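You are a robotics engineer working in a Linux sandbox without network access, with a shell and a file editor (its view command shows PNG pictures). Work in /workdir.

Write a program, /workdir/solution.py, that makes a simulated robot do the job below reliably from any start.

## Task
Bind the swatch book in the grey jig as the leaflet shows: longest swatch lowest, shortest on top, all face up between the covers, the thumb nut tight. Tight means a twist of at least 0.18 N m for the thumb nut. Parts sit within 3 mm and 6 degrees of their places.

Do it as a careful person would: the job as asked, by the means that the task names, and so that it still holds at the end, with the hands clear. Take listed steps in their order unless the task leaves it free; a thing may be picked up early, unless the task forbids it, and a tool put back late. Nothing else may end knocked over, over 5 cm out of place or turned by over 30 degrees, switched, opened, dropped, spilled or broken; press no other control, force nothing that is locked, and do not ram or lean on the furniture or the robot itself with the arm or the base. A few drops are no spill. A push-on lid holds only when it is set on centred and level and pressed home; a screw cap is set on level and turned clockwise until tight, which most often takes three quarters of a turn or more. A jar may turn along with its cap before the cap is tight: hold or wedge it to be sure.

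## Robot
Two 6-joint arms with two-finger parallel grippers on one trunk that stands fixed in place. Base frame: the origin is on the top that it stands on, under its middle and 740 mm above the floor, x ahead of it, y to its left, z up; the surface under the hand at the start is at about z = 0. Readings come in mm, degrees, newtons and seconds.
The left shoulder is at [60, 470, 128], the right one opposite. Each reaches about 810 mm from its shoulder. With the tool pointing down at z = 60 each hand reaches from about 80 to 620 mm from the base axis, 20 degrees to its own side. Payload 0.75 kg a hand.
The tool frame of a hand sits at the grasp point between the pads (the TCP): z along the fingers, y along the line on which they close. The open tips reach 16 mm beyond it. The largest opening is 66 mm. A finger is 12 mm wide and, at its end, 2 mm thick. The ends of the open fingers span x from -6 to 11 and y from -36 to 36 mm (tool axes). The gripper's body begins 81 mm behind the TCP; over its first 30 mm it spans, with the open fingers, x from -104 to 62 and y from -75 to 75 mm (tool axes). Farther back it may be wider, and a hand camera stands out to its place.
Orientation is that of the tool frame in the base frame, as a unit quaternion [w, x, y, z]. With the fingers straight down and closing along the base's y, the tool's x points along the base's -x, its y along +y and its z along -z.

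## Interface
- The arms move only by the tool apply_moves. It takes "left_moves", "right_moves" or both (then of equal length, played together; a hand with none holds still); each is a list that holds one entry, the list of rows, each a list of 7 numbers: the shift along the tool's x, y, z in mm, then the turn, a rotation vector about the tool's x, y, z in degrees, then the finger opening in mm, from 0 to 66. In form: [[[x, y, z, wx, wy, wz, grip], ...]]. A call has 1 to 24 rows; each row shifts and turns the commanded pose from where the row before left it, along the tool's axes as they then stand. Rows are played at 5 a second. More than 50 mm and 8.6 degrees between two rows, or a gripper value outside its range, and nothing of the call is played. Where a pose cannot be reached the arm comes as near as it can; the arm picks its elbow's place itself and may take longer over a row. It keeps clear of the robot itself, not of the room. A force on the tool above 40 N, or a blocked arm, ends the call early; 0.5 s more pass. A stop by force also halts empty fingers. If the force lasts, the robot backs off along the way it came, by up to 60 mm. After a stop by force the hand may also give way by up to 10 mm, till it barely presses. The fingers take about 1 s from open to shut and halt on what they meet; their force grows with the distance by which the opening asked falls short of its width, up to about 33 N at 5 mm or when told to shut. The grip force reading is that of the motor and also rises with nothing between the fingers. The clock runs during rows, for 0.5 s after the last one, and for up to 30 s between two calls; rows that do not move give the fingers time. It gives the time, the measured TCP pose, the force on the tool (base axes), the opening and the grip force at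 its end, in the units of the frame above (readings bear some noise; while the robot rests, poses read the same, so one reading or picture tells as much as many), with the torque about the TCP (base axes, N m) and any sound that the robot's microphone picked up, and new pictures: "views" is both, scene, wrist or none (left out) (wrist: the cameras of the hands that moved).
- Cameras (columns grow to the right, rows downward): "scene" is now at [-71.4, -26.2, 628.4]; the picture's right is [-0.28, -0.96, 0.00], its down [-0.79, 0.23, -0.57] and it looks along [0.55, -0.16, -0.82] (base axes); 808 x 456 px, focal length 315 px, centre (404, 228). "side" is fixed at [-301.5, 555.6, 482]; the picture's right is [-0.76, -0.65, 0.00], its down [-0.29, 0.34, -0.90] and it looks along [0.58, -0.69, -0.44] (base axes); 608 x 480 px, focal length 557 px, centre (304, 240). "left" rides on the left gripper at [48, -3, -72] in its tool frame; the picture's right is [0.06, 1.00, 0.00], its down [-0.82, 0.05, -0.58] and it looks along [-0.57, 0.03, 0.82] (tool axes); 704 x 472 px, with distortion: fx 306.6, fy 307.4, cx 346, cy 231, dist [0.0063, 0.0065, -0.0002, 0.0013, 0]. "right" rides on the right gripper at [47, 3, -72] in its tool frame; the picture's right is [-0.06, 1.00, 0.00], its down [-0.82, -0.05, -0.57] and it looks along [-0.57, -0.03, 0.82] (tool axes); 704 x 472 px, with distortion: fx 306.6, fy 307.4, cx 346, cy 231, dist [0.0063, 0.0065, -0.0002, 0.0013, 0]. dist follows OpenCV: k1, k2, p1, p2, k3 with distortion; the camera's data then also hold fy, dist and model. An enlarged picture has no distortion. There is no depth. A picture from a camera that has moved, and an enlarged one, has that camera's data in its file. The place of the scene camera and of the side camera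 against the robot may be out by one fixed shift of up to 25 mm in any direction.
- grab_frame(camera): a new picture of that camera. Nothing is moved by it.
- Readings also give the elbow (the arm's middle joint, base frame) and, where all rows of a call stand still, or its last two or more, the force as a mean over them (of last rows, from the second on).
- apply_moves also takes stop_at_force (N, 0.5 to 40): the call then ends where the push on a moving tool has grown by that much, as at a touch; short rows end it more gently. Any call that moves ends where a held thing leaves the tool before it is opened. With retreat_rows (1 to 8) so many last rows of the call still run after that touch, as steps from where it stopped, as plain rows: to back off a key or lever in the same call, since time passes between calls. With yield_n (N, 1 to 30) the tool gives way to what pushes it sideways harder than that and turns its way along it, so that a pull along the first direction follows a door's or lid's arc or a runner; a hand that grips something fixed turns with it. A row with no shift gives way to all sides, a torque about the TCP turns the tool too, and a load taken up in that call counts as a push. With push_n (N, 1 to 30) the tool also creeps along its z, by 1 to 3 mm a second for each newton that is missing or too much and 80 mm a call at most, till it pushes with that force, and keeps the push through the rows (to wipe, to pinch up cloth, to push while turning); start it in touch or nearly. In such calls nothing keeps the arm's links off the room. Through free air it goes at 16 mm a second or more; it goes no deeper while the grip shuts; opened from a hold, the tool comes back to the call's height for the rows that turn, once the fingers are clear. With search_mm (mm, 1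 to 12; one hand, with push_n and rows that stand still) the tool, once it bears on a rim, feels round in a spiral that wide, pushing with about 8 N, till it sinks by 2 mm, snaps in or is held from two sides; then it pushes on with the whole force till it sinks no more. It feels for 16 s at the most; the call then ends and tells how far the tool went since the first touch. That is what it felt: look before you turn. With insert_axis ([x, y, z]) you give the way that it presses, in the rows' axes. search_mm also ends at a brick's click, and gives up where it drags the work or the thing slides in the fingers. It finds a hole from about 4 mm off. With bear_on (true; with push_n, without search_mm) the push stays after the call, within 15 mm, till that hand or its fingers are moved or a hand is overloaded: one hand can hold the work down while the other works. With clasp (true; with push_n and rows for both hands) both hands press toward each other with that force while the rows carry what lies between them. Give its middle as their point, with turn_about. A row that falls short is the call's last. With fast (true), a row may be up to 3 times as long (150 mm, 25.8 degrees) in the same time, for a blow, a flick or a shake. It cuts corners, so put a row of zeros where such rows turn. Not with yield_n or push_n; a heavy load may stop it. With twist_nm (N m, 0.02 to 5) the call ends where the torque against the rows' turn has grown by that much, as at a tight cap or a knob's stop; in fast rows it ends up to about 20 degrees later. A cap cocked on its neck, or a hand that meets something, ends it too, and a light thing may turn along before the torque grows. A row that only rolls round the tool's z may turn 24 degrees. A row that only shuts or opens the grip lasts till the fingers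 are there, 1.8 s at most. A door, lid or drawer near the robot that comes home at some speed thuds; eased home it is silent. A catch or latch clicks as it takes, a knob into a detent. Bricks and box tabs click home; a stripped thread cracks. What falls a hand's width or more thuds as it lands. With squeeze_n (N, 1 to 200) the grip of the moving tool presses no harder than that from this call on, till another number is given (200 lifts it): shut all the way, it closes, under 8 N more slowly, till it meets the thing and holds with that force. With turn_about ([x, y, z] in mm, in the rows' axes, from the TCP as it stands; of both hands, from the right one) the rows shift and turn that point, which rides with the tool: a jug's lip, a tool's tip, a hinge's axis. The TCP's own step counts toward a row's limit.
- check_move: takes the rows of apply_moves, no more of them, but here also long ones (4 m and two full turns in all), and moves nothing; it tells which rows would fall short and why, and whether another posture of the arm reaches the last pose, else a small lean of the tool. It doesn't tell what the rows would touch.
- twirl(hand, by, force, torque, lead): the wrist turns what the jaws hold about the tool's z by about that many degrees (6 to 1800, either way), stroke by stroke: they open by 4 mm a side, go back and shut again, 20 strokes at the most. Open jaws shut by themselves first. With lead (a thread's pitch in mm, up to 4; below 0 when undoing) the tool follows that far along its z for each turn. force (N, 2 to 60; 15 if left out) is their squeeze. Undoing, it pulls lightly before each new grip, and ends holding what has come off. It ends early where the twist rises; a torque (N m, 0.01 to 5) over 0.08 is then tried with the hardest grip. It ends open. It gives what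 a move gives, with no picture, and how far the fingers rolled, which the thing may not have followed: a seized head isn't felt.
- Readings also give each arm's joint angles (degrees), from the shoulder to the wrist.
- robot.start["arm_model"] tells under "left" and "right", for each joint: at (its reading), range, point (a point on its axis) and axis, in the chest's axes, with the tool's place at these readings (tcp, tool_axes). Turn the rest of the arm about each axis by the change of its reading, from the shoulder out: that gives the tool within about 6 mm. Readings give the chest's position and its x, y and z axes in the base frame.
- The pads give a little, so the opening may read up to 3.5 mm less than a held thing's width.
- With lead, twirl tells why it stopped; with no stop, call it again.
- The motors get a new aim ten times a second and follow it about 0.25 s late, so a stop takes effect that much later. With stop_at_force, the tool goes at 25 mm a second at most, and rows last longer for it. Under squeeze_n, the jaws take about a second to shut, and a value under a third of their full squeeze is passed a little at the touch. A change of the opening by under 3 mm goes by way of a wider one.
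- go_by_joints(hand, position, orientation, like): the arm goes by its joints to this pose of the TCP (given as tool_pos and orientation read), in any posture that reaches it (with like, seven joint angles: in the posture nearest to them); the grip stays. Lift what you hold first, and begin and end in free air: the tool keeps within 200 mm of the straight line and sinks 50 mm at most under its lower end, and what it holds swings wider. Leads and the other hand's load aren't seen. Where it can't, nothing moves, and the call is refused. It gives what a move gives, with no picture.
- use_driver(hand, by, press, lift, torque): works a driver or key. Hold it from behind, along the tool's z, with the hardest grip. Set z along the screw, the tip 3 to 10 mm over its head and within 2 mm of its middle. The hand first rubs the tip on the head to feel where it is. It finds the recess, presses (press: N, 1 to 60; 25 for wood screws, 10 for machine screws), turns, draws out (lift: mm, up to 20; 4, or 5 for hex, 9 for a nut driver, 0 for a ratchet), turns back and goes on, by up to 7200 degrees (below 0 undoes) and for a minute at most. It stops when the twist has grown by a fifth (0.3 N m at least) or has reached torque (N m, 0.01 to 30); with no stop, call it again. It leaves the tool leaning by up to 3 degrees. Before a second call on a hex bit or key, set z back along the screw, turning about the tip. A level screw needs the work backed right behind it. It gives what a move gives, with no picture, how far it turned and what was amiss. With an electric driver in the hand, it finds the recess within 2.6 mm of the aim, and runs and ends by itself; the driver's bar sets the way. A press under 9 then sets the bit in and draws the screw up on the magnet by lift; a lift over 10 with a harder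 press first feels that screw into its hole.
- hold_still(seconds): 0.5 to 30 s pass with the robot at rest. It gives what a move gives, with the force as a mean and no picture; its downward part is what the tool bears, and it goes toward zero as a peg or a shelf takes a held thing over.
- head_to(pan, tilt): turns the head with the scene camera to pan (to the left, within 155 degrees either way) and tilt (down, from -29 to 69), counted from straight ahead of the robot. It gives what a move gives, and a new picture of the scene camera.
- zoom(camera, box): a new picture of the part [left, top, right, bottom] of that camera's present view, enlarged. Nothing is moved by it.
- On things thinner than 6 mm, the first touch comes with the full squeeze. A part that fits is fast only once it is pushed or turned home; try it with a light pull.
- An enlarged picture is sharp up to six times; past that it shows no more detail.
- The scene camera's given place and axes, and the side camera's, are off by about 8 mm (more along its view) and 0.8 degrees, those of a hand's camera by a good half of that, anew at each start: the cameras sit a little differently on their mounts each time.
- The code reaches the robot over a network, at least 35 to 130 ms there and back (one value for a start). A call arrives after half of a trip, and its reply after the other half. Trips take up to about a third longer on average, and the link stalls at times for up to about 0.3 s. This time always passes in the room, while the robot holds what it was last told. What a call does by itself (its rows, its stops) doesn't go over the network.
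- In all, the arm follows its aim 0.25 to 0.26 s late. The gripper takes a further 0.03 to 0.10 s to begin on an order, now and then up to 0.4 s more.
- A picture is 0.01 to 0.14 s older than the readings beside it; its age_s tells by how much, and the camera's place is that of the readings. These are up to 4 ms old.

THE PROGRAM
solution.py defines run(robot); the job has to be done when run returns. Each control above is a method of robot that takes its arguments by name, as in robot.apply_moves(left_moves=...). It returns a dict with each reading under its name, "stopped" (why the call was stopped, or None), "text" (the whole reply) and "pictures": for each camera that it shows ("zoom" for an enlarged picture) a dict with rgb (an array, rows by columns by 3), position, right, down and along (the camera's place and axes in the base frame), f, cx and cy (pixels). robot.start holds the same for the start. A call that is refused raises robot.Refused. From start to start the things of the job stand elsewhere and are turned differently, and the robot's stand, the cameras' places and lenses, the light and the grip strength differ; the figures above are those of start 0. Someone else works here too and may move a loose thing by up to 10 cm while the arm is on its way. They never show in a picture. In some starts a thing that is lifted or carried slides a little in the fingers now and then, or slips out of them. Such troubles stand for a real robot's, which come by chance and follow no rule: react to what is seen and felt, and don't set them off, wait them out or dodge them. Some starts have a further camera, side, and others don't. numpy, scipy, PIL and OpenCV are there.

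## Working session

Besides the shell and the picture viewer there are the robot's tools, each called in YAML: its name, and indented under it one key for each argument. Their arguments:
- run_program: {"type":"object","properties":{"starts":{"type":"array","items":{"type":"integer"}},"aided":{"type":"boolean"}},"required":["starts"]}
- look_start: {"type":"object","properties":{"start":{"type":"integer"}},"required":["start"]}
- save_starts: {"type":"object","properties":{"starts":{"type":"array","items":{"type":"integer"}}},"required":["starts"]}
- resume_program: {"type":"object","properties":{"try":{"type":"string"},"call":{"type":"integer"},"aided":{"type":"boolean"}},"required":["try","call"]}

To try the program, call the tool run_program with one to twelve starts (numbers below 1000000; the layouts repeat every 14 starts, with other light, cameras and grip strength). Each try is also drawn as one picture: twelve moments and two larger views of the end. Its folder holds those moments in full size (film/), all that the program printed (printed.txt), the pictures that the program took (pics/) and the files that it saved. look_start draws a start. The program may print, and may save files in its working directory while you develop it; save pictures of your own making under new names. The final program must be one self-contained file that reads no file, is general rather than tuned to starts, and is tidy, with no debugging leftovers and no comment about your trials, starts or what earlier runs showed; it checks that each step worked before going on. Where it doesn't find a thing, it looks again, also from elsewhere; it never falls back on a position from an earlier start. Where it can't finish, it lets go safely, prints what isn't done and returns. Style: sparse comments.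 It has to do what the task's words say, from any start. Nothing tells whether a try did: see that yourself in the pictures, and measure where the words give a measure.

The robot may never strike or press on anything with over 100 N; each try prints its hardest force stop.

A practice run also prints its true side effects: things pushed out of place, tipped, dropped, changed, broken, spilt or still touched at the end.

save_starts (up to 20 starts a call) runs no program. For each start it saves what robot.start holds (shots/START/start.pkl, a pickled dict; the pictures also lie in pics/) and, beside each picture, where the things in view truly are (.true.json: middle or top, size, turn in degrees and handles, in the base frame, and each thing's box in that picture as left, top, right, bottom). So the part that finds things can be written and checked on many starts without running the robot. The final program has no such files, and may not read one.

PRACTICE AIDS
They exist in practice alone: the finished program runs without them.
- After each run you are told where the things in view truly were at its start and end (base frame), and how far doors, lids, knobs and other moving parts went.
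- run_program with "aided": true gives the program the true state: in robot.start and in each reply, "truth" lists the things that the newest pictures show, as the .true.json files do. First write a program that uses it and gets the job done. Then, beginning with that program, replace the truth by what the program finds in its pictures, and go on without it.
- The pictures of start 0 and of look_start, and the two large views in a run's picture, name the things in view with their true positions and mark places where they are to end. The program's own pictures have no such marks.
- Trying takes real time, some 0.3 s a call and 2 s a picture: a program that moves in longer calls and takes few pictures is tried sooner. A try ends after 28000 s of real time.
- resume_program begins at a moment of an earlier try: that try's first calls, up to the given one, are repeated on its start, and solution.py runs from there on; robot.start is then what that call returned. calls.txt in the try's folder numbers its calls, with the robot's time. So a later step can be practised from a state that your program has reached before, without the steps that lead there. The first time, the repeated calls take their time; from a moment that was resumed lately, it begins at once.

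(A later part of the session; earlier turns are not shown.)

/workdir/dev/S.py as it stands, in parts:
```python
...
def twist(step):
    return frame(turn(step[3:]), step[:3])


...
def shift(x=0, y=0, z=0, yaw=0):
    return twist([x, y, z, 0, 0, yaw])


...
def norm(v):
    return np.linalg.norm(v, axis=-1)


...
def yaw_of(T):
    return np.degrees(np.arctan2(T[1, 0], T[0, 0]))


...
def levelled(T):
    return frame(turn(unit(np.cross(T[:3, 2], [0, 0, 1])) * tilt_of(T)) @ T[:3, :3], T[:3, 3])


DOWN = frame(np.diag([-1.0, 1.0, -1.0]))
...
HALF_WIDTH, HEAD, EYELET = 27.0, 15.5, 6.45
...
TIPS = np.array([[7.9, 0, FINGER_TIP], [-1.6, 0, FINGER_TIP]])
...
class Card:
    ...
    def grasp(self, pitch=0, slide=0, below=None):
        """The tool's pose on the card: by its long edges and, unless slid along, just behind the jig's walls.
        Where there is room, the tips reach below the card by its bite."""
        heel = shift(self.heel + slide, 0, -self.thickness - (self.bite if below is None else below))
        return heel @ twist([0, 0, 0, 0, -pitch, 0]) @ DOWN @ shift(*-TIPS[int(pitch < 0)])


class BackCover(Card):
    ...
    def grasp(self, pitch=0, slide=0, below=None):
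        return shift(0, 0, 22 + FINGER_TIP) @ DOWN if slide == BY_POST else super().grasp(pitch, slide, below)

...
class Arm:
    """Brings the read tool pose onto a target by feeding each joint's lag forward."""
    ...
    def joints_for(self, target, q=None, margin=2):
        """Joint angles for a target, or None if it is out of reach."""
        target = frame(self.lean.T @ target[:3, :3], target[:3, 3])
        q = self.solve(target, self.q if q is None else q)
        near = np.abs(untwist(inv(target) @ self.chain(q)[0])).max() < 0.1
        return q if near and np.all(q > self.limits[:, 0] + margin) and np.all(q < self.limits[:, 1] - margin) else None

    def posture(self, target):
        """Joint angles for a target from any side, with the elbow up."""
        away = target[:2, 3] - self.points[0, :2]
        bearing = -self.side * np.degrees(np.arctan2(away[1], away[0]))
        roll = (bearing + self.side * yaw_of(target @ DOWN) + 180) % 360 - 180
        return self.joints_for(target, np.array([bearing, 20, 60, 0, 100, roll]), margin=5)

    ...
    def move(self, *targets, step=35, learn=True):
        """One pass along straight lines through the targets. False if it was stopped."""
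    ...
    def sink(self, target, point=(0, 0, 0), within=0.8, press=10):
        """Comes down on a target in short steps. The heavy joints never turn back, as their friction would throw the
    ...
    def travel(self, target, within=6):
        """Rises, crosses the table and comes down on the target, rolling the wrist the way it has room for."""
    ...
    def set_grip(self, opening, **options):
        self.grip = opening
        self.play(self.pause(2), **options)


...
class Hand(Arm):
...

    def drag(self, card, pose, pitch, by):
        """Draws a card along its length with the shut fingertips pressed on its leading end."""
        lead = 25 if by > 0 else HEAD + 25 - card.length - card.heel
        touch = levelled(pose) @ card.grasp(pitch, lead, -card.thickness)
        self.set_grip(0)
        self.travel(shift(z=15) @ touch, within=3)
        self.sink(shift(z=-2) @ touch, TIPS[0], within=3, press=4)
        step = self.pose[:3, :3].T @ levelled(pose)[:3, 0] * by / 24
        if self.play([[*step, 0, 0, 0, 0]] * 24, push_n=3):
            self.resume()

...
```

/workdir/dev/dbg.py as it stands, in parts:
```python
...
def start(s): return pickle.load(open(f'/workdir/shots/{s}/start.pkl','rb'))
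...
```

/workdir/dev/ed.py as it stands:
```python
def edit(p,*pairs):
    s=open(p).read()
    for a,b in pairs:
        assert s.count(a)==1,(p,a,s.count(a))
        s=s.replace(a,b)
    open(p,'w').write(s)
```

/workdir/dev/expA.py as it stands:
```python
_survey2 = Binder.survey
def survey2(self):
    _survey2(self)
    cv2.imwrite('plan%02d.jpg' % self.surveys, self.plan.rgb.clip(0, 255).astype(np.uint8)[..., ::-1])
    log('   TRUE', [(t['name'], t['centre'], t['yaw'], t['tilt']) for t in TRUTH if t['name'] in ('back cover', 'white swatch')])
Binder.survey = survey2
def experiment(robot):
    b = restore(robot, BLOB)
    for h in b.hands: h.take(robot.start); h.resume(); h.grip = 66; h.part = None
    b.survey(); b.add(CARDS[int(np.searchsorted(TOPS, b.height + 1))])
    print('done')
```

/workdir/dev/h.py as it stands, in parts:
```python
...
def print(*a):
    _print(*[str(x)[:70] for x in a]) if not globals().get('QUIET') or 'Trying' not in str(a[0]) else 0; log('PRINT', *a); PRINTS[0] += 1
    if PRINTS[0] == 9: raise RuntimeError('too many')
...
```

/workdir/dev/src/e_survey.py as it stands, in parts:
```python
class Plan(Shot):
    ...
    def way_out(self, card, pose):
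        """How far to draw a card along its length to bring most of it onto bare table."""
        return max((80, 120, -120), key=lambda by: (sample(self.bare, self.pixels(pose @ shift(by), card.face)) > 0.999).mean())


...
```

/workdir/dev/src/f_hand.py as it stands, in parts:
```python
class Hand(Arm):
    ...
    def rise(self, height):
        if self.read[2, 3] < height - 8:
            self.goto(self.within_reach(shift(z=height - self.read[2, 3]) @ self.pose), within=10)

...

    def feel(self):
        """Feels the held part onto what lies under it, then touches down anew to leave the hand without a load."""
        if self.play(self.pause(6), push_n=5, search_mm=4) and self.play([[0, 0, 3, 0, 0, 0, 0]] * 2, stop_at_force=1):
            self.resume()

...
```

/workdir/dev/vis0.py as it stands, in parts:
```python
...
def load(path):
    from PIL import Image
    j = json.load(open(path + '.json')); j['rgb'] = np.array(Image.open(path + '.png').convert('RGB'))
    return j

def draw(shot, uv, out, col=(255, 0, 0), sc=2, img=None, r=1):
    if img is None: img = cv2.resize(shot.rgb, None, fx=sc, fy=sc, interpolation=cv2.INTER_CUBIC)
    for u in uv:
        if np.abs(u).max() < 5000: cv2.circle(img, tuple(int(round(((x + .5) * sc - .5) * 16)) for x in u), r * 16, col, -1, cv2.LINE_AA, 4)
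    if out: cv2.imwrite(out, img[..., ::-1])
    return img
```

```bash
cd /workdir/dev; sed -n 6,56p ../runs/046_start9/log.txt | cut -c1-230
```

```text
way_for ['back cover'] call 8 t 95
   way left (0, 75) False
  #2 look_for/match back cover [445.5 348.   15.4  -0.4   3.4  95. ] d [ 9.1 11.3 -3.7 -2.7  3.4 -0.1] sup [0.96, 0.94, 0.52]
seize ['left', 'back cover'] call 13 t 111
  #3 corrected/match back cover [447.7 342.5  18.3   0.8  -0.7  94.5] d [-10.    2.1  -2.9  -0.   -1.   -0.5] sup [0.95, 0.89, 0.0]
    sink seize/come_down True 1.0,1.7,6.6 -0.2,0.3,3.5 -0.8,-0.3,0.3 rot [-0.1  0.1  0.1] F [0.0, 0.5, 1.7] elbow 100
  #4 corrected/match back cover [447.5 340.7  19.3   0.3  -0.3  94.3] d [-0.6  0.3  0.8 -0.1 -0.4 -0.2] sup [1.0, 1.0, 0.0]
    sink seize/come_down True -0.2,-1.3,9.5 -0.7,0.7,4.9 0.0,0.4,2.3 0.4,0.2,0.7 rot [-0.5  0.1  0.3] F [-0.1, -0.3, 1.5] elbow 101
set_aside ['left'] call 27 t 130
  #5 see_held/match back cover [447.8 340.   66.3   2.2  -1.5  93.8] d [-1.3 -0.6  2.   0.1 -1.8 -0.4] sup [0.97, 0.2, 0.0]
  #6 see_held/match back cover [447.7 340.3  66.    1.8  -1.1  93.9] d [-1.  -0.5  1.7  0.1 -1.3 -0.3] sup [1.0, 0.2, 0.0]
  #7 see_held/match back cover [447.8 339.7  66.6   2.5  -2.   93.8] d [-1.6 -0.6  2.3 -0.1 -2.3 -0.4] sup [0.97, 0.2, 0.0]
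  #8 see_held/match back cover [447.7 340.   66.2   2.   -1.6  93.9] d [-1.2 -0.5  1.9 -0.1 -1.8 -0.3] sup [1.0, 0.2, 0.0]
  CHECK left hand would fall short: row 1, 2 (row 1: joint 6 at its end (1 is at the shoulder); short by 398.0 mm and 130.0 degrees; another posture of the ar
  CHECK left hand would fall short: row 1, 2 (row 1: joint 6 at its end (1 is at the shoulder); short by 362.0 mm and 129.0 degrees; no clear posture reaches 
    sink fetch/set_aside True 1.8,-0.6,18.2 1.6,0.1,9.5 0.9,0.4,4.5 0.9,0.7,0.4 rot [0.3 0.3 0.3] F [0.3, 1.8, 1.4] elbow 64
   SPOT [100.  -62.5   5.    0.    0.  -90. ]
way_for ['back cover'] call 39 t 180
   way left (0, 0) True
sight ['left', 'back cover'] call 40 t 180
  #9 sight/see_jig jig_shape [376.   48.1   0.4   0.2   0.   -0.5] d [-0.2  1.2 -0.8  0.2  0.  -0. ] sup [1.0, 0.97]
  #10 sight/see_jig jig_shape [376.   48.1   0.4   0.2   0.   -0.5] d [-0.2  1.2 -0.8  0.2  0.  -0. ] sup [1.0, 0.97]
  #11 sight/see_post tip_shape [374.3  48.2  75.4   0.   -0.   -0.5] d [-1.7  0.4 -0.   0.  -0.  -0. ] sup [0.24]
   POST [0. 0.] jig [376.   47.8   0.4   0.    0.   -0.5]
  #12 look_for/match back cover [104.6 -70.5   1.7   2.5   2.3 -90.2] d [10.2  2.  -4.5  0.1  3.1 -0.2] sup [0.85, 0.94, 0.52]
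seize ['left', 'back cover'] call 46 t 196
  #13 corrected/match back cover [104.3 -63.4   9.3  -2.4  -2.8 -90. ] d [-12.8  -0.1  -1.2   0.2  -3.3   0.2] sup [0.97, 0.89, 0.0]
    sink seize/come_down True 2.5,0.2,6.0 2.2,0.1,4.6 0.7,0.0,2.7 0.7,-0.4,0.2 rot [-0.4  0.9 -0.1] F [0.3, -0.5, 1.1] elbow 84
  #14 corrected/match back cover [103.4 -61.8  10.2  -2.7  -3.  -90.2] d [-1.6 -0.9  1.  -0.  -0.3 -0.2] sup [1.0, 0.89, 0.0]
    sink seize/come_down False 2.8,-1.1,9.5 -0.2,-0.5,5.2 -0.3,0.2,1.8 -0.1,0.3,1.3 -0.1,0.3,1.3 -0.1,0.3,1.3 -0.1,0.3,1.3 -0.1,0.3,1.3 -0.1,0.3,1.3 -0.1,0.3,1.3 -0.1,0.4,1.2 -0.1,0.4,1.2 0.0,0.4,1.2 rot [0.3 0.9 0. ] F [-3.1, -2.
put_in ['left'] call 67 t 222
hover ['left'] call 67 t 222
  #15 see_held/match back cover [372.6  47.9 100.9  -0.7  -0.9   0.2] d [-1.   0.9  0.6 -0.3 -0.7  0.7] sup [0.96, 0.89, 0.0]
    sink put_in/hover True -0.8,-0.0,16.5 -0.5,1.4,8.2 0.5,0.2,3.9 0.9,0.0,1.0 0.7,0.7,-0.9 -1.0,-0.4,-1.4 0.4,1.6,-2.9 -0.0,1.1,-2.6 rot [-0.2 -0.5  0.1] F [-1.4, 3.6, 0.3] elbow 74
    sink fetch/put_in True -0.0,1.1,22.5 0.3,-1.6,18.2 -0.7,0.4,8.3 -0.1,-0.1,4.9 -0.1,-0.4,1.8 -0.2,0.8,-0.5 rot [-0.4 -0.5 -0. ] F [-2.8, 0.9, 1.0] elbow 76
  #16 see_held/match back cover [375.5  48.5  59.4  -0.2  -0.8  -0.5] d [ 2.2 -0.1  0.5  0.2 -0.4 -0.1] sup [0.99, 0.89, 0.0]
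   PUT [-0.5  0.7 58.9 -0.2 -0.8 -0.1] post [0. 0.]
lower ['left'] call 83 t 241
    sink settle/lower True 1.1,0.7,31.9 1.6,0.4,22.1 0.8,0.3,13.6 -0.4,-0.1,6.8 -0.7,0.5,3.5 -0.3,0.4,1.5 -0.6,0.1,-0.0 rot [-0.4 -0.4  0. ] F [-1.5, 1.1, 3.9] elbow 79
  #17 see_held/match back cover [371.9  48.4  26.1  -0.3   0.6  -0.5] d [-2.   0.4 -1.3  0.   1.1 -0. ] sup [0.89, 0.67, 0.0]
  #18 see_held/match back cover [372.1  48.4  26.   -0.3   0.9  -0.4] d [-1.8  0.4 -1.4  0.1  1.3  0. ] sup [0.92, 0.83, 0.0]
    mv lower/nudge miss [-3.  -0.8  1.8] F [-5.4, 6.9, 0.0] w 53.1 part [ 1.1 -0.1 27.1 -0.1  1.1  0.2]
inspect ['left', 'back cover'] call 92 t 251
sight ['left', 'back cover'] call 92 t 251
  #19 sight/see_jig jig_shape [375.6  46.5   1.3  -0.2  -0.2  -0.6] d [-0.4 -1.4  0.9 -0.2 -0.2 -0.1] sup [0.98, 0.92]
  #20 sight/see_jig jig_shape [375.5  46.5   1.4  -0.2  -0.2  -0.6] d [-0.5 -1.4  0.9 -0.2 -0.2 -0.1] sup [0.99, 0.92]
  #21 sight/see_post tip_shape [376.9  46.6  75.8   0.   -0.   -0.5] d [ 1.8 -0.4  0.   0.  -0.  -0. ] sup [0.84]
   POST [ 1.8 -0.4] jig [375.2  47.    0.8   0.    0.   -0.5]
  #22 inspect/match back cover [376.2  47.   26.8   0.1  -0.4  -0.2] d [ 1.   0.   0.9  0.1 -0.4  0.3] sup [0.96, 0.89]
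   IN JIG [ 1.   0.  25.9  0.1 -0.4  0.3] want z 25.0 post [ 1.8 -0.4]
PRINT done
```

```bash
cd /workdir/dev; cp -r src src_046; python3 - <<'E'
from ed import edit
edit('src/d_arm.py',("""        away = target[:2, 3] - self.points[0, :2]
        bearing""","""        away = target[:2, 3] - self.points[0, :2]
        if norm(away + 200 * -target[:2, 2]) > 625:
            return None
        bearing"""))
E
python3 build.py; cat > t57.py <<'E'
import pickle,time,numpy as np
from S import *
class R: pass
r=R(); r.start=pickle.load(open('/workdir/shots/0/start.pkl','rb'))
a=Arm(r,'left')
print(a.points, a.home)
def posture(self,target):
        away = target[:2, 3] - self.points[0, :2]
        bearing = -self.side * np.degrees(np.arctan2(away[1], away[0]))
        roll = (bearing + self.side * yaw_of(target @ DOWN) + 180) % 360 - 180
        return self.joints_for(target, np.array([bearing, 20, 60, 0, 100, roll]), margin=5)
rng=np.random.default_rng(0); best=[]
for i in range(1500):
    ang=rng.uniform(-90,10); d=rng.uniform(520,760)
    T=shift(*(a.points[0,:2]+d*np.array([np.cos(np.radians(ang)),np.sin(np.radians(ang))])),rng.uniform(0,200),rng.uniform(-120,120))@twist([0,0,0,rng.uniform(-25,25),-rng.uniform(-20,35),0])@DOWN
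    if posture(a,T) is not None: best.append(norm(T[:2,3]-a.points[0,:2]-200*T[:2,2]))
print(np.sort(best)[-10:])
E
python3 t57.py; grep -n "DROP 92\|TRUE.*white\|PRINT" ../runs/044_start8/log.txt | tail -22 | cut -c1-200
```

```text
[[ 60.  469.9  80.1]
 [ 60.  469.9 128.1]
 [195.6 271.4 317.2]
 [299.9 118.6 393.2]
 [352.1  42.2 431.3]
 [350.5  44.2 326.6]] [[-9.99843403e-01  9.84025550e-03 -1.47084867e-02  3.49100000e+02]
 [ 9.56049113e-03  9.99774316e-01  1.89714099e-02  4.60000000e+01]
 [ 1.48918507e-02  1.88278186e-02 -9.99711831e-01  2.31600000e+02]
 [ 0.00000000e+00  0.00000000e+00  0.00000000e+00  1.00000000e+00]]
[589.10712623 589.35129194 590.01300508 590.90776303 591.63384693
 591.95576949 593.27023321 594.04346656 594.75728525 594.78819235]
506:PRINT Trying again: fake slip
561:DROP 92 mm swatch in lift at [-69.4 195.   82.8   0.2  -0.2 -10. ] call 734
562:PRINT Trying again: fake slip
565:   TRUE [('white swatch', [276.0, 99.0, 14.0], -99.0, 14)]
576:PRINT Trying again: there is no room for the fingers beside the 92 mm swatch
579:   TRUE [('white swatch', [276.0, 99.0, 14.0], -99.0, 14)]
590:PRINT Trying again: there is no room for the fingers beside the 92 mm swatch
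593:   TRUE [('white swatch', [276.0, 97.0, 14.0], -99.0, 14)]
604:PRINT Trying again: there is no room for the fingers beside the 92 mm swatch
607:   TRUE [('white swatch', [277.0, 97.0, 14.0], -99.0, 14)]
618:PRINT Trying again: there is no room for the fingers beside the 92 mm swatch
621:   TRUE [('white swatch', [277.0, 97.0, 14.0], -99.0, 14)]
632:PRINT Trying again: there is no room for the fingers beside the 92 mm swatch
635:   TRUE [('white swatch', [277.0, 97.0, 14.0], -99.0, 14)]
649:PRINT Trying again: there is no room for the fingers beside the 92 mm swatch
652:   TRUE [('white swatch', [277.0, 97.0, 14.0], -99.0, 14)]
663:PRINT Trying again: there is no room for the fingers beside the 92 mm swatch
666:   TRUE [('white swatch', [277.0, 97.0, 14.0], -99.0, 14)]
677:PRINT Trying again: there is no room for the fingers beside the 92 mm swatch
716:    if PRINTS[0] == 9: raise RuntimeError('too many')
720:PRINT ^^^^^^^^^^^^^^^^^^^^^^^^^^
722:    if PRINTS[0] == 9: raise RuntimeError('too many')
```

View /workdir/runs/044_start8/plan12.jpg

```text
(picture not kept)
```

```bash
cd /workdir/dev; python3 - <<'E'
from ed import edit
edit('src/d_arm.py',("        if norm(away + 200 * -target[:2, 2]) > 625:\n","        if norm(away - 200 * target[:2, 2]) > 605:\n"))
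E
python3 mk.py 044_start8 716 expA.py; grep -c "" ../solution.py; sed -n 728,742p ../runs/044_start8/calls.txt | cut -c1-150
```

```text
1588
728 1040.4 s grab_frame
729 1041.9 s apply_moves
730 1042.8 s apply_moves
731 1043.8 s apply_moves
732 1044.7 s apply_moves
733 1046.5 s apply_moves
734 1048.3 s apply_moves
735 1049.5 s apply_moves
736 1050.6 s apply_moves
737 1055.2 s apply_moves
738 1056.3 s head_to
739 1056.4 s zoom
740 1056.5 s zoom
741 1056.5 s zoom
742 1056.6 s zoom
```

resume_program:
  try: "044_start8"
  call: 736
  aided: true

```text
start 8: the program ran to its end; ended at 1127 s after 52 calls; force stops 0; side effects: none; picture: runs/047_start8/film.png
truly, at the start (base frame, mm): back cover middle [425.0, 150.0, 43.0], turned 11.0 degrees; grey swatch middle [271.0, -327.0, 18.0], turned -83.0 degrees; blue swatch middle [269.0, 221.0, 18.0], turned -97.0 degrees; green swatch middle [255.0, 51.0, 18.0], turned -97.0 degrees; yellow swatch middle [309.0, -494.0, 18.0], turned -83.0 degrees; orange swatch middle [297.0, 303.0, 18.0], turned -97.0 degrees; pink swatch middle [291.0, -239.0, 18.0], turned -83.0 degrees; purple swatch middle [317.0, -407.0, 18.0], turned -83.0 degrees; white swatch middle [295.0, 132.0, 18.0], turned -97.0 degrees; front cover middle [429.0, -233.0, 19.0], turned -175.0 degrees; thumb nut middle [421.0, -360.0, 8.0], turned 74.0 degrees; card rest middle [425.0, 150.0, 8.0], turned 11.0 degrees; card rest middle [264.0, 178.0, 8.0], turned -97.0 degrees; card rest middle [276.0, -369.0, 8.0], turned -83.0 degrees; card rest middle [429.0, -233.0, 8.0], turned -175.0 degrees; leaflet middle [620.0, -132.0, 133.0], turned -94.0 degrees
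truly, at the end (base frame, mm): back cover middle [297.0, -99.0, 47.0], turned -91.0 degrees; grey swatch middle [301.0, -101.0, 27.0], turned -89.0 degrees; blue swatch middle [307.0, -99.0, 31.0], turned -91.0 degrees; green swatch middle [313.0, -99.0, 35.0], turned -91.0 degrees; yellow swatch middle [319.0, -99.0, 40.0], turned -91.0 degrees; orange swatch middle [326.0, -100.0, 44.0], turned -91.0 degrees; pink swatch middle [332.0, -100.0, 48.0], turned -90.0 degrees; purple swatch middle [337.0, -100.0, 52.0], turned -90.0 degrees; white swatch middle [278.0, 99.0, 14.0], turned -99.0 degrees; front cover middle [429.0, -233.0, 19.0], turned -175.0 degrees; thumb nut middle [421.0, -360.0, 8.0], turned 74.0 degrees; card rest middle [264.0, 178.0, 8.0], turned -97.0 degrees; card rest middle [425.0, 150.0, 8.0], turned 11.0 degrees; card rest middle [274.0, -365.0, 8.0], turned -83.0 degrees; card rest middle [429.0, -233.0, 8.0], turned -175.0 degrees; rolled sock middle [250.0, 435.0, 22.0], turned -90.0 degrees
Trying again: there is no room for the fingers beside the 92 mm swatch
Trying again: there is no room for the fingers beside the 92 mm swatch
line 1387, in fetch
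    hand.drag(part, pose, pitch, self.plan.way_out
```

```bash
cd /workdir/dev; cat ../runs/047_start8/log.txt | cut -c1-260
```

```text
survey [] call 0 t 1051
   TRUE [('back cover', [297.0, -99.0, 47.0], -91.0, 0), ('white swatch', [277.0, 99.0, 14.0], -99.0, 15)]
add ['92 mm swatch'] call 6 t 1056
whereabouts ['92 mm swatch'] call 6 t 1056
   PLACE [-71.6 193.   20.    0.    0.   -9.7]
way_for ['92 mm swatch'] call 6 t 1056
   way left (0, 0) False
  #0 look_for/match 92 mm swatch [309.7  92.9  12.7   7.4  -1.  -10.1] d [ 3.7  1.8 -5.3  7.4 -0.3 -0.2] sup [1.0, 0.61, 1.0, 1.0]
seize ['left', '92 mm swatch'] call 9 t 1065
  #1 corrected/match 92 mm swatch [308.   93.   15.   13.3  -1.4 -10.2] d [-1.6  0.1  2.3  5.9  0.1 -0.1] sup [1.0, 1.0, 1.0]
    sink seize/come_down False -3.0,-1.4,8.2 -2.1,-1.5,6.2 -2.0,-1.8,6.4 -1.6,-2.2,6.6 -1.7,-2.3,6.5 -1.7,-2.0,6.9 rot [ 0.8 -2.  -0.3] F [1.0, -0.7, 5.5] elbow 87
TROUBLE in seize there is no room for the fingers beside the 92 mm swatch
PRINT Trying again: there is no room for the fingers beside the 92 mm swatch
recover [] call 17 t 1075
survey [] call 18 t 1076
   TRUE [('back cover', [297.0, -99.0, 47.0], -91.0, 0), ('white swatch', [278.0, 99.0, 14.0], -99.0, 15)]
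whereabouts ['92 mm swatch'] call 25 t 1083
   PLACE [-69.6 193.   20.    0.    0.   -9.7]
way_for ['92 mm swatch'] call 25 t 1083
   way left (0, 45) False
  #2 look_for/match 92 mm swatch [310.1  92.8  11.9   5.5  -0.9 -10. ] d [ 2.2  1.4 -6.1  5.5 -0.4 -0. ] sup [1.0, 0.5, 1.0, 0.86]
seize ['left', '92 mm swatch'] call 29 t 1094
  #3 corrected/match 92 mm swatch [308.5  93.7  14.8  12.3  -1.8 -10.3] d [-1.7  0.9  2.8  6.8 -0.4 -0.3] sup [1.0, 1.0, 0.0, 1.0]
    sink seize/come_down False 1.6,-0.1,7.6 1.2,-0.2,5.6 1.2,-0.4,5.4 1.1,-0.7,5.2 1.4,-0.9,4.9 1.4,-0.6,5.2 rot [-0.2 -0.1 -0. ] F [1.0, 1.2, 6.2] elbow 80
TROUBLE in seize there is no room for the fingers beside the 92 mm swatch
PRINT Trying again: there is no room for the fingers beside the 92 mm swatch
recover [] call 40 t 1108
survey [] call 41 t 1110
   TRUE [('back cover', [297.0, -99.0, 47.0], -91.0, 0), ('white swatch', [278.0, 99.0, 14.0], -99.0, 15)]
whereabouts ['92 mm swatch'] call 48 t 1116
   PLACE [-71.6 192.   20.    0.    0.   -9.7]
way_for ['92 mm swatch'] call 48 t 1116
   way left (10, 0) False
  #4 look_for/match 92 mm swatch [310.2  92.5  12.    4.4  -0.7 -10. ] d [ 4.1  2.4 -6.1  4.4 -0.3 -0. ] sup [1.0, 0.39, 1.0, 0.82]
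Traceback (most recent call last):
  File "solution.py", line 1555, in run
    try: (globals().get('experiment') or _run)(Counting(robot))
         ~~~~~~~~~~~~~~~~~~~~~~~~~~~~~~~~~~~~~^^^^^^^^^^^^^^^^^
  File "solution.py", line 1587, in experiment
    b.survey(); b.add(CARDS[int(np.searchsorted(TOPS, b.height + 1))])
                ~~~~~^^^^^^^^^^^^^^^^^^^^^^^^^^^^^^^^^^^^^^^^^^^^^^^^^
  File "solution.py", line 1533, in wrapped
    try: r = inner(self, *a, **k)
             ~~~~~^^^^^^^^^^^^^^^
  File "solution.py", line 1403, in add
    place = self.fetch(part, self.whereabouts(part, missed) if place is None else place, missed, failed)
  File "solution.py", line 1387, in fetch
    hand.drag(part, pose, pitch, self.plan.way_out(part, place))
    ~~~~~~~~~^^^^^^^^^^^^^^^^^^^^^^^^^^^^^^^^^^^^^^^^^^^^^^^^^^^
TypeError: 'numpy.ndarray' object is not callable

PRINT line 1387, in fetch
    hand.drag(part, pose, pitch, self.plan.way_out(part, place))
    ~~~~~~~~~^^^^^^^^^^^^^^^^^^^^^^^^^^^^^^^^^^^^^^^^^^^^^^^^^^^
TypeError: 'numpy.ndarray' object is not callable

END real 61 calls 52
```

```bash
cd /workdir/dev; python3 - <<'E'
from ed import edit
edit('src/f_hand.py',("def drag(self, card","def draw(self, card"))
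edit('src/g_job.py',("hand.drag(part,","hand.draw(part,"))
E
python3 mk.py 044_start8 716 expA.py; python3 -m pyflakes S.py 2>&1 | head; python3 -m pylint --version 2>&1 | head -1
```

```text
python3.13: No module named pyflakes
python3.13: No module named pylint
```

resume_program:
  try: "044_start8"
  call: 736
  aided: true

```text
start 8: the program ran to its end; ended at 1329 s after 182 calls; force stops 0; side effects: swatch white is still touched; picture: runs/048_start8/film.png
truly, at the start (base frame, mm): back cover middle [425.0, 150.0, 43.0], turned 11.0 degrees; grey swatch middle [271.0, -327.0, 18.0], turned -83.0 degrees; blue swatch middle [269.0, 221.0, 18.0], turned -97.0 degrees; green swatch middle [255.0, 51.0, 18.0], turned -97.0 degrees; yellow swatch middle [309.0, -494.0, 18.0], turned -83.0 degrees; orange swatch middle [297.0, 303.0, 18.0], turned -97.0 degrees; pink swatch middle [291.0, -239.0, 18.0], turned -83.0 degrees; purple swatch middle [317.0, -407.0, 18.0], turned -83.0 degrees; white swatch middle [295.0, 132.0, 18.0], turned -97.0 degrees; front cover middle [429.0, -233.0, 19.0], turned -175.0 degrees; thumb nut middle [421.0, -360.0, 8.0], turned 74.0 degrees; card rest middle [425.0, 150.0, 8.0], turned 11.0 degrees; card rest middle [264.0, 178.0, 8.0], turned -97.0 degrees; card rest middle [276.0, -369.0, 8.0], turned -83.0 degrees; card rest middle [429.0, -233.0, 8.0], turned -175.0 degrees; leaflet middle [620.0, -132.0, 133.0], turned -94.0 degrees
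truly, at the end (base frame, mm): back cover middle [297.0, -99.0, 47.0], turned -91.0 degrees; grey swatch middle [301.0, -101.0, 27.0], turned -89.0 degrees; blue swatch middle [307.0, -99.0, 31.0], turned -91.0 degrees; green swatch middle [313.0, -99.0, 35.0], turned -91.0 degrees; yellow swatch middle [319.0, -99.0, 40.0], turned -91.0 degrees; orange swatch middle [326.0, -100.0, 44.0], turned -91.0 degrees; pink swatch middle [332.0, -100.0, 48.0], turned -90.0 degrees; purple swatch middle [337.0, -100.0, 52.0], turned -90.0 degrees; white swatch middle [551.0, 206.0, 14.0], turned -40.0 degrees; front cover middle [429.0, -233.0, 19.0], turned -175.0 degrees; thumb nut middle [421.0, -360.0, 8.0], turned 74.0 degrees; card rest middle [595.0, 269.0, 8.0], turned 50.0 degrees; card rest middle [471.0, 229.0, 8.0], turned -40.0 degrees; card rest middle [274.0, -365.0, 8.0], turned -83.0 degrees; rolled sock middle [394.0, 435.0, 22.0], turned 44.0 degrees; card rest middle [429.0, -233.0, 8.0], turned -175.0 degrees
Trying again: there is no room for the fingers beside the 92 mm swatch
Trying again: there is no room for the fingers beside the 92 mm swatch
Trying again: the 92 mm swatch was wedged and has been drawn out
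Trying again: there is no room for the fingers beside the 92 mm swatch
Trying again: there is no room for the fingers beside the 92 mm swatch
Trying again: the 92 mm swatch was wedged and has been drawn out
Trying again: there is no room for the fingers beside the 92 mm swatch
Trying again: there is no room for the fingers beside the 92 mm swatch
Trying again: the 92 mm swatch was wedged and has been drawn out
^^^^^^^^^^^^^^^^^^^^^^^^^^
  File "solution.py", line 1463, in print
```

```bash
cd /workdir/dev; sed -n 28,75p ../runs/048_start8/log.txt | cut -c1-330; ls ../runs/048_start8
```

```text
survey [] call 42 t 1110
   TRUE [('back cover', [297.0, -99.0, 47.0], -91.0, 0), ('white swatch', [277.0, 99.0, 14.0], -99.0, 15)]
whereabouts ['92 mm swatch'] call 49 t 1116
   PLACE [-72.6 192.   20.    0.    0.   -9.7]
way_for ['92 mm swatch'] call 49 t 1116
   way left (10, 0) False
  #4 look_for/match 92 mm swatch [310.1  92.4  12.5   5.9  -0.8 -10.1] d [ 5.   2.5 -5.6  6.  -0.3 -0.1] sup [1.0, 0.56, 1.0, 0.93]
    sink fetch/draw False -1.7,-1.3,17.1 0.1,-1.1,10.9 -0.0,0.0,5.7 0.9,-0.3,5.3 1.0,-0.4,5.3 rot [-0.3 -0.6  0.2] F [-0.7, -1.9, 6.1] elbow 100
  FEEL []
PRINT Trying again: the 92 mm swatch was wedged and has been drawn out
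recover [] call 63 t 1144
survey [] call 65 t 1148
   TRUE [('back cover', [297.0, -99.0, 47.0], -91.0, 0), ('white swatch', [356.0, 112.0, 14.0], -78.0, 15)]
whereabouts ['92 mm swatch'] call 71 t 1153
   PLACE [  7.3 216.4  20.    0.    0.   10.3]
way_for ['92 mm swatch'] call 71 t 1153
   way left (0, 0) False
  #5 look_for/match 92 mm swatch [388.8 117.8  11.3   4.   -0.2  10.7] d [ 4.5  2.2 -6.7  3.9 -0.6  0.7] sup [1.0, 0.33, 1.0, 0.75]
  #6 look_for/match 92 mm swatch [388.6 117.8  11.5   3.4  -0.2  10.8] d [ 4.4  2.3 -6.5  3.4 -0.5  0.8] sup [1.0, 0.22, 1.0, 0.68]
  #7 fetch/look_for 92 mm swatch [388.7 117.8  11.3   3.8  -0.2  10.7] d [ 4.5  2.3 -6.7  3.7 -0.5  0.7] sup [1.0, 0.28, 1.0, 0.75]
  #8 look_for/match 92 mm swatch [387.8 116.6  14.4  14.8   1.7  10.7] d [ 3.3  1.3 -3.6 14.9  0.4  0.8] sup [1.0, 1.0, 1.0, 1.0]
seize ['left', '92 mm swatch'] call 74 t 1161
  #9 corrected/match 92 mm swatch [387.7 116.3  15.4  15.1   1.4  10.5] d [-0.1 -0.   1.   0.2 -0.3 -0.1] sup [1.0, 1.0, 1.0]
    sink seize/come_down False -0.9,-0.3,6.0 -0.4,-0.2,4.8 -0.3,-0.4,4.7 -0.2,-0.6,4.6 -0.5,-0.5,4.5 -0.6,-0.2,4.7 rot [ 0.2 -0.5  0.1] F [2.5, -3.7, 6.1] elbow 72
TROUBLE in seize there is no room for the fingers beside the 92 mm swatch
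PRINT Trying again: there is no room for the fingers beside the 92 mm swatch
recover [] call 82 t 1174
survey [] call 83 t 1175
   TRUE [('back cover', [297.0, -99.0, 47.0], -91.0, 0), ('white swatch', [357.0, 112.0, 14.0], -78.0, 15)]
whereabouts ['92 mm swatch'] call 90 t 1181
   PLACE [  9.3 216.4  20.    0.    0.   10.3]
way_for ['92 mm swatch'] call 90 t 1181
   way left (0, 45) False
  #10 look_for/match 92 mm swatch [389.2 117.5  11.6   3.4   0.   10.8] d [ 2.9  2.3 -6.5  3.4 -0.2  0.8] sup [1.0, 0.28, 1.0, 0.75]
  #11 look_for/match 92 mm swatch [388.9 117.5  12.1   3.2   0.   10.8] d [ 2.7  2.3 -5.9  3.2 -0.2  0.8] sup [1.0, 0.28, 1.0, 0.71]
  #12 fetch/look_for 92 mm swatch [389.2 117.5  11.6   3.2   0.1  10.8] d [ 2.9  2.3 -6.4  3.2 -0.2  0.8] sup [1.0, 0.28, 1.0, 0.71]
  #13 look_for/match 92 mm swatch [388.1 116.3  14.8  15.    1.8  10.8] d [ 1.7  1.2 -3.3 15.1  0.5  0.8] sup [1.0, 1.0, 1.0, 1.0]
seize ['left', '92 mm swatch'] call 96 t 1194
  #14 corrected/match 92 mm swatch [387.4 116.7  15.3  15.3   1.2  10.6] d [-0.6  0.6  0.4  0.2 -0.6 -0.1] sup [1.0, 1.0, 0.0, 1.0]
    sink seize/come_down False -0.5,-0.8,7.7 -0.6,-1.2,6.7 -0.6,-1.4,6.7 -0.7,-1.5,6.8 -0.6,-1.7,6.7 -0.8,-1.3,7.4 rot [ 0.6 -0.9 -0.1] F [-5.1, 6.5, 2.8] elbow 63
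TROUBLE in seize there is no room for the fingers beside the 92 mm swatch
PRINT Trying again: there is no room for the fingers beside the 92 mm swatch
recover [] call 104 t 1206
survey [] call 105 t 1208
   TRUE [('back cover', [297.0, -99.0, 47.0], -91.0, 0), ('white swatch', [357.0, 112.0, 14.0], -78.0, 15)]
whereabouts ['92 mm swatch'] call 112 t 1213
   PLACE [  7.3 215.4  20.    0.    0.   10.3]
way_for ['92 mm swatch'] call 112 t 1213
calls.txt
film
film.png
log.txt
more.pkl
pics
plan10.jpg
plan11.jpg
plan12.jpg
plan13.jpg
plan14.jpg
plan15.jpg
plan16.jpg
plan17.jpg
plan18.jpg
printed.txt
rec.pkl
solution.py
```

View /workdir/runs/048_start8/film.png

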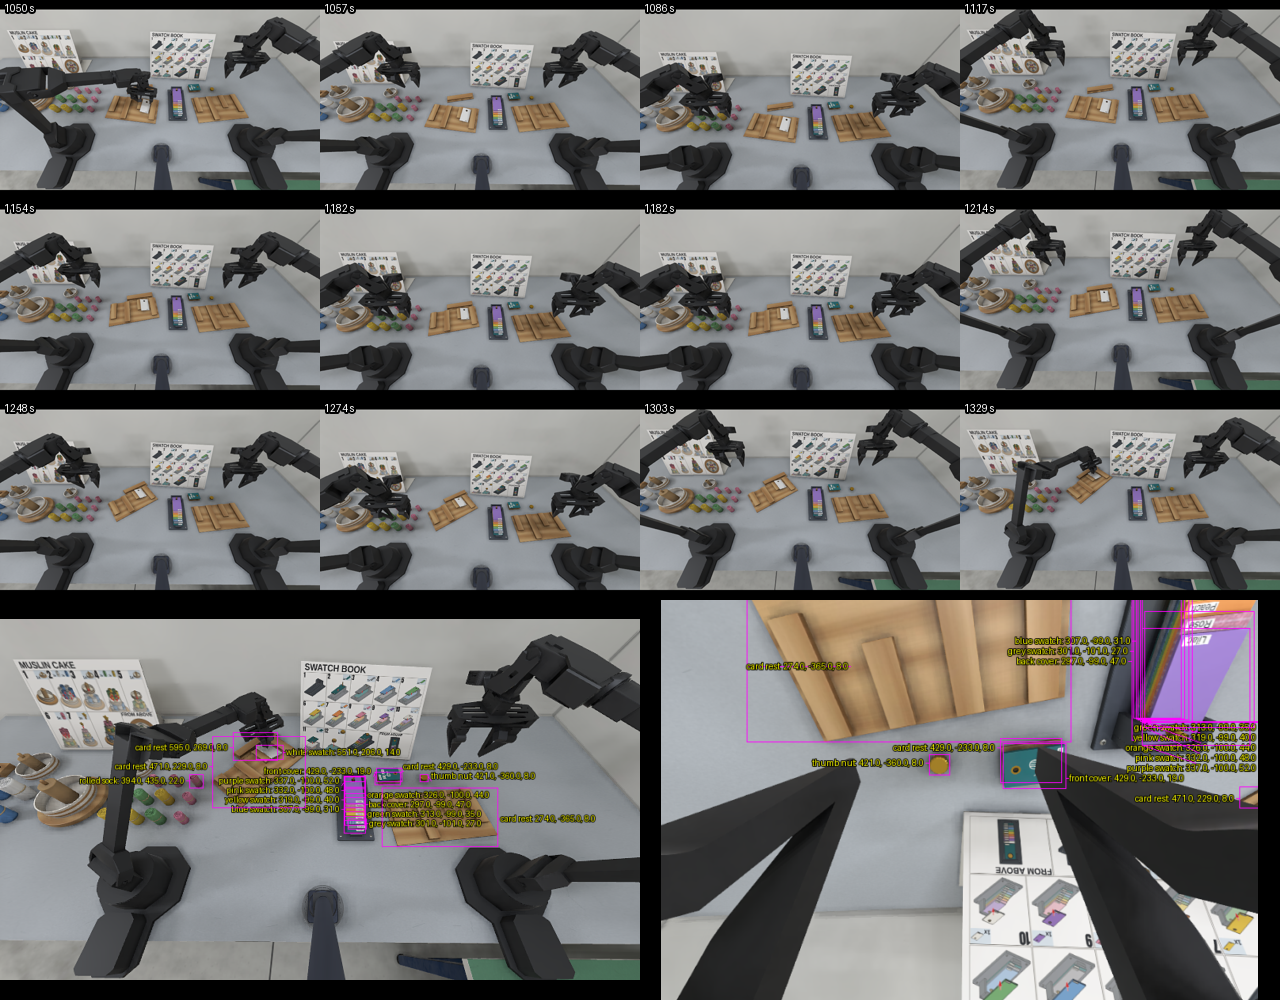

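```bash
cd /workdir/dev; python3 - <<'E'
import re
s=open('src/f_hand.py').read()
a=s.index("    def draw(self, card"); b=s.index("    def feel(self)")
s=s[:a]+'''    def shove(self, card, pose, pitch, by):
        """Pushes a card along its length with the shut fingertips behind its end."""
        end = levelled(pose @ shift(HEAD + 8 if by < 0 else HEAD - card.length - 18))
        tool = card.grasp(pitch, -card.heel, 1)
        self.set_grip(0)
        self.travel(end @ shift(z=30) @ tool, within=3)
        if self.sink(end @ tool, TIPS[0], within=2, press=4):
            for run in np.linspace(0, by + 8 * np.sign(by), 6)[1:]:
                self.move(end @ shift(run) @ tool, step=8)
        self.rise(60)

'''+s[b:]
open('src/f_hand.py','w').write(s)
from ed import edit
edit('src/g_job.py',("hand.draw(part,","hand.shove(part,"),("was wedged and has been drawn out","was wedged and has been pushed along"))
edit('src/e_survey.py',("How far to draw a card","How far to push a card"))
E
python3 mk.py 044_start8 716 expA.py
```

```text
(no output)
```

resume_program:
  try: "044_start8"
  call: 736
  aided: true

```text
start 8: the program ran to its end; ended at 1338 s after 207 calls; force stops 0; side effects: none; picture: runs/049_start8/film.png
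truly, at the start (base frame, mm): back cover middle [425.0, 150.0, 43.0], turned 11.0 degrees; grey swatch middle [271.0, -327.0, 18.0], turned -83.0 degrees; blue swatch middle [269.0, 221.0, 18.0], turned -97.0 degrees; green swatch middle [255.0, 51.0, 18.0], turned -97.0 degrees; yellow swatch middle [309.0, -494.0, 18.0], turned -83.0 degrees; orange swatch middle [297.0, 303.0, 18.0], turned -97.0 degrees; pink swatch middle [291.0, -239.0, 18.0], turned -83.0 degrees; purple swatch middle [317.0, -407.0, 18.0], turned -83.0 degrees; white swatch middle [295.0, 132.0, 18.0], turned -97.0 degrees; front cover middle [429.0, -233.0, 19.0], turned -175.0 degrees; thumb nut middle [421.0, -360.0, 8.0], turned 74.0 degrees; card rest middle [425.0, 150.0, 8.0], turned 11.0 degrees; card rest middle [264.0, 178.0, 8.0], turned -97.0 degrees; card rest middle [276.0, -369.0, 8.0], turned -83.0 degrees; card rest middle [429.0, -233.0, 8.0], turned -175.0 degrees; leaflet middle [620.0, -132.0, 133.0], turned -94.0 degrees
truly, at the end (base frame, mm): back cover middle [297.0, -99.0, 47.0], turned -91.0 degrees; grey swatch middle [301.0, -101.0, 27.0], turned -89.0 degrees; blue swatch middle [307.0, -99.0, 31.0], turned -91.0 degrees; green swatch middle [313.0, -99.0, 35.0], turned -91.0 degrees; yellow swatch middle [319.0, -99.0, 39.0], turned -91.0 degrees; orange swatch middle [326.0, -100.0, 44.0], turned -91.0 degrees; pink swatch middle [332.0, -100.0, 48.0], turned -90.0 degrees; purple swatch middle [337.0, -100.0, 52.0], turned -90.0 degrees; white swatch middle [345.0, -100.0, 56.0], turned -90.0 degrees; front cover middle [429.0, -233.0, 19.0], turned -175.0 degrees; thumb nut middle [421.0, -360.0, 8.0], turned 74.0 degrees; card rest middle [429.0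, -233.0, 8.0], turned -175.0 degrees; rolled sock middle [322.0, 435.0, 22.0], turned -23.0 degrees; rolled sock middle [250.0, 435.0, 22.0], turned -90.0 degrees; leaflet middle [620.0, -132.0, 133.0], turned -94.0 degrees; rolled sock middle [394.0, 435.0, 22.0], turned 44.0 degrees
Trying again: there is no room for the fingers beside the 92 mm swatch
Trying again: there is no room for the fingers beside the 92 mm swatch
Trying again: the 92 mm swatch was wedged and has been pushed along
Trying again: there is no room for the fingers beside the 92 mm swatch
Trying again: there is no room for the fingers beside the 92 mm swatch
Trying again: the 92 mm swatch was wedged and has been pushed along
done
```

```bash
cd /workdir/dev; sed -n 34,130p ../runs/049_start8/log.txt | grep -v "look_for\|whereab\|way_for\|^survey\|recover" | cut -c1-250; python3 - <<'E'
from PIL import Image
ims=[Image.open('/workdir/runs/049_start8/plan%02d.jpg'%i).crop((300,150,800,560)) for i in (12,13,15,16)]
m=Image.new('RGB',(1000,820))
for i,im in enumerate(ims): m.paste(im,((i%2)*500,(i//2)*410))
m.save('/workdir/pics/m.png')
E
```

```text
    sink fetch/shove False -2.2,-1.2,29.2 -1.1,-1.0,23.6 -1.0,-0.8,15.3 -0.5,-0.5,15.0 rot [-0.1 -0.8 -0.4] F [1.3, -0.3, 0.0] elbow 110
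PRINT Trying again: the 92 mm swatch was wedged and has been pushed along
   TRUE [('back cover', [297.0, -99.0, 47.0], -91.0, 0), ('white swatch', [277.0, 99.0, 14.0], -99.0, 15)]
   PLACE [-71.6 193.   20.    0.    0.   -9.7]
   way left (0, 0) False
seize ['left', '92 mm swatch'] call 71 t 1152
  #6 corrected/match 92 mm swatch [308.1  93.   15.1  13.2  -1.4 -10.2] d [-1.7  0.3  2.2  6.   0.1 -0.1] sup [1.0, 1.0, 1.0]
    sink seize/come_down False -2.6,-1.7,7.2 -2.1,-1.9,6.0 -2.2,-2.1,6.1 -2.0,-2.8,6.1 -1.9,-2.8,6.6 -1.9,-2.6,7.0 rot [ 1.  -2.6 -0.6] F [-0.8, 3.7, 4.5] elbow 87
TROUBLE in seize there is no room for the fingers beside the 92 mm swatch
PRINT Trying again: there is no room for the fingers beside the 92 mm swatch
   TRUE [('back cover', [297.0, -99.0, 47.0], -91.0, 0), ('white swatch', [278.0, 98.0, 14.0], -99.0, 15)]
   PLACE [-69.6 192.   20.    0.    0.   -9.7]
   way left (0, 45) False
seize ['left', '92 mm swatch'] call 91 t 1181
  #8 corrected/match 92 mm swatch [308.6  93.4  14.8  12.6  -1.9 -10.2] d [-1.9  1.   2.6  6.4 -0.3 -0.3] sup [1.0, 1.0, 0.0, 1.0]
    sink seize/come_down False -0.3,-0.6,5.9 -0.2,-0.7,5.8 0.1,-1.1,5.7 -0.1,-1.1,5.6 -0.1,-1.4,5.8 -0.0,-1.3,6.0 rot [ 0.3 -0.7 -0.3] F [-1.9, 2.1, 7.5] elbow 79
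TROUBLE in seize there is no room for the fingers beside the 92 mm swatch
PRINT Trying again: there is no room for the fingers beside the 92 mm swatch
   TRUE [('back cover', [297.0, -99.0, 47.0], -91.0, 0), ('white swatch', [278.0, 98.0, 14.0], -99.0, 15)]
   PLACE [-71.6 192.   20.    0.    0.   -9.7]
   way left (10, 0) False
    sink fetch/shove True -2.3,-1.0,30.3 -1.4,0.6,22.1 -0.1,-0.4,13.5 -0.1,-0.7,7.0 -0.5,0.7,2.9 0.3,0.7,0.5 rot [ 0.1 -1.   0.4] F [-0.1, 0.3, 1.9] elbow 111
    mv fetch/shove miss [-5.  -1.7  0.3] F [-3.3, 3.1, 0.0] w 0.1 
    mv fetch/shove miss [-2.4 -0.9  0.5] F [-2.1, 4.5, 0.0] w 0.1 
    mv fetch/shove miss [-2.  -0.7 -0.2] F [-2.0, 4.3, -0.4] w 0.1 
    mv fetch/shove miss [-1.2 -0.4 -0. ] F [-2.0, 4.8, 0.2] w 0.1 
    mv fetch/shove miss [ 0.6 -0.9 -1.3] F [-2.4, 3.5, 0.2] w 0.1 
PRINT Trying again: the 92 mm swatch was wedged and has been pushed along
   TRUE [('back cover', [297.0, -99.0, 47.0], -91.0, 0), ('white swatch', [361.0, 85.0, 11.0], -98.0, 13)]
   PLACE [  9.5 178.4  20.    0.    0.   -9.7]
   way left (0, 0) False
seize ['left', '92 mm swatch'] call 135 t 1247
  #11 corrected/match 92 mm swatch [392.1  79.6  10.4  12.2   3.1  -8.5] d [-1.   0.2  1.3  3.2 -0.1 -0.1] sup [1.0, 1.0, 1.0]
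    sink seize/come_down True -0.6,-0.5,7.6 0.2,-1.1,3.9 -0.6,-0.2,0.2 rot [ 0.8 -0.9 -0.1] F [-0.3, 1.1, 1.6] elbow 66
  #12 corrected/match 92 mm swatch [392.4  79.7  10.2  12.3   3.2  -8.6] d [ 0.3  0.1 -0.2  0.2  0.  -0.1] sup [1.0, 1.0, 1.0]
    sink seize/come_down True -0.3,-2.6,9.8 -1.1,-1.1,6.4 0.7,-0.9,3.8 0.6,0.1,1.8 -0.7,0.1,-0.1 rot [ 1.6 -1.  -0.1] F [-0.5, 1.8, 1.7] elbow 67
set_aside ['left'] call 147 t 1262
  #13 see_held/match 92 mm swatch [392.5  80.7  89.8  11.6   4.1  -8.4] d [ 0.7 -0.6 -0.4 -1.5  0.9 -0.2] sup [0.87, 0.56, 1.0]
    sink fetch/set_aside False -1.4,-0.5,18.7 -0.0,0.5,9.8 0.2,0.1,4.6 -0.2,-0.2,2.5 -0.1,-0.1,2.5 -0.1,-0.3,2.4 -0.1,-0.3,2.5 -0.1,-0.2,2.4 -0.1,-0.1,2.5 rot [-0.2 -0.9  0.3] F [-0.1, -0.4, 6.4] elbow 91
   SPOT [140.4 -28.7   4.    0.    0.  -70. ]
   way right (0, 0) True
sight ['right', '92 mm swatch'] call 166 t 1288
  #14 sight/see_jig jig_shape [ 375.9 -103.3    0.    -0.     0.    -0.3] d [ 0.1 -0.1  0.1 -0.   0.  -0. ] sup [1.0, 1.0]
  #15 sight/see_jig jig_shape [ 375.9 -103.3    0.    -0.     0.    -0.3] d [ 0.1 -0.1  0.1 -0.   0.  -0. ] sup [1.0, 1.0]
  #16 sight/see_post tip_shape [ 374.9 -103.2   75.1   -0.     0.    -0.3] d [-0.6 -0.  -0.  -0.   0.   0. ] sup [0.82]
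   POST [-1.  0.] jig [ 375.9 -103.3    0.1    0.     0.    -0.3]
seize ['right', '92 mm swatch'] call 172 t 1301
  #18 corrected/match 92 mm swatch [135.  -27.5   3.9  -0.5  -0.5 -69.8] d [-0.5  0.5  0.7 -0.1 -0.7 -0.4] sup [1.0, 1.0, 1.0]
    sink seize/come_down True 0.1,-0.7,7.3 0.8,-0.4,2.8 0.7,-0.5,1.0 -0.8,-1.2,-1.5 rot [-0.   0.3 -0.2] F [-0.3, -1.6, 0.7] elbow 82
  #19 corrected/match 92 mm swatch [135.  -27.    3.8  -0.   -0.1 -69.9] d [ 0.   0.   0.3  0.  -0.1 -0.1] sup [1.0, 1.0, 1.0]
    sink seize/come_down True -1.3,-1.7,8.4 0.4,0.1,4.6 0.6,1.1,2.5 0.8,0.7,0.9 -0.0,-0.4,0.2 rot [0.3 0.3 0.2] F [-1.1, -0.1, 4.3] elbow 82
put_in ['right'] call 185 t 1316
hover ['right'] call 185 t 1316
  #20 see_held/match 92 mm swatch [ 373.4 -101.2  101.6    0.8    0.4   -0.4] d [-0.8 -0.1 -0.2 -0.1  0.2  0.2] sup [0.93, 0.94, 1.0]
    sink put_in/hover True -1.6,2.1,18.6 1.8,1.4,12.2 -0.2,0.4,6.0 0.4,0.9,3.2 0.9,-0.5,0.4 0.1,-0.3,-1.8 rot [-0.2  0.4 -0.2] F [-1.1, 0.2, 0.8] elbow 82
    sink fetch/put_in True 0.1,-0.3,5.2 0.4,-0.2,3.7 0.1,-0.3,1.1 0.0,-0.4,0.9 rot [-0.1  0.3 -0.2] F [-0.1, 0.7, 0.9] elbow 83
  #21 see_held/match 92 mm swatch [ 374.4 -103.5   77.1   -0.     0.3   -0.5] d [-0.5  0.1  0.1  0.  -0.   0. ] sup [0.98, 0.39, 1.0]
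    sink fetch/put_in True -0.5,-0.3,6.0 -0.6,-1.0,2.9 -0.6,-0.1,-0.2 rot [0.3 0.1 0.1] F [-0.1, 1.9, 1.4] elbow 84
  #22 see_held/match 92 mm swatch [ 374.2 -103.2   71.1    1.     0.    -0.3] d [-0.1  0.2  0.2  0.7 -0.1 -0. ] sup [1.0, 0.83, 0.96]
   PUT [-1.7  0.  71.   1.   0.   0. ] post [-1.  0.]
lower ['right'] call 199 t 1331
    sink settle/lower True -1.4,0.1,11.1 -1.0,0.1,6.4 -0.4,0.9,2.5 0.0,0.6,0.4 rot [ 1.1 -0.1  0. ] F [-0.4, 1.4, 3.0] elbow 85
  #23 see_held/match 92 mm swatch [ 375.4 -102.5   60.     0.5    0.1   -0.3] d [-0.2  0.2 -0.3 -0.5  0.2 -0. ] sup [1.0, 0.89, 0.96]
inspect ['right', '92 mm swatch'] call 204 t 1336
sight ['right', '92 mm swatch'] call 204 t 1336
  #24 sight/see_jig jig_shape [ 376.  -103.    -0.     0.    -0.    -0.3] d [ 0.1  0.2 -0.1  0.  -0.   0. ] sup [1.0, 1.0]
  #25 sight/see_jig jig_shape [ 376.  -103.    -0.     0.    -0.    -0.3] d [ 0.1  0.2 -0.1  0.  -0.   0. ] sup [1.0, 1.0]
  #26 sight/see_post tip_shape [ 375.1 -102.9   75.     0.    -0.    -0.3] d [-0.4  0.2 -0.   0.  -0.  -0. ] sup [0.82]
   POST [-0.9  0.2] jig [ 376.  -103.1   -0.     0.     0.    -0.3]
  #27 inspect/match 92 mm swatch [ 375.4 -102.4   59.2   -0.    -0.5   -0.1] d [-0.6  0.7  0.9 -0.  -0.5  0.2] sup [1.0, 0.94, 0.86]
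   IN JIG [-0.6  0.7 59.3 -0.  -0.5  0.2] want z 58.360000000000014 post [-0.9  0.2]
PRINT done
END real 224 calls 207
```

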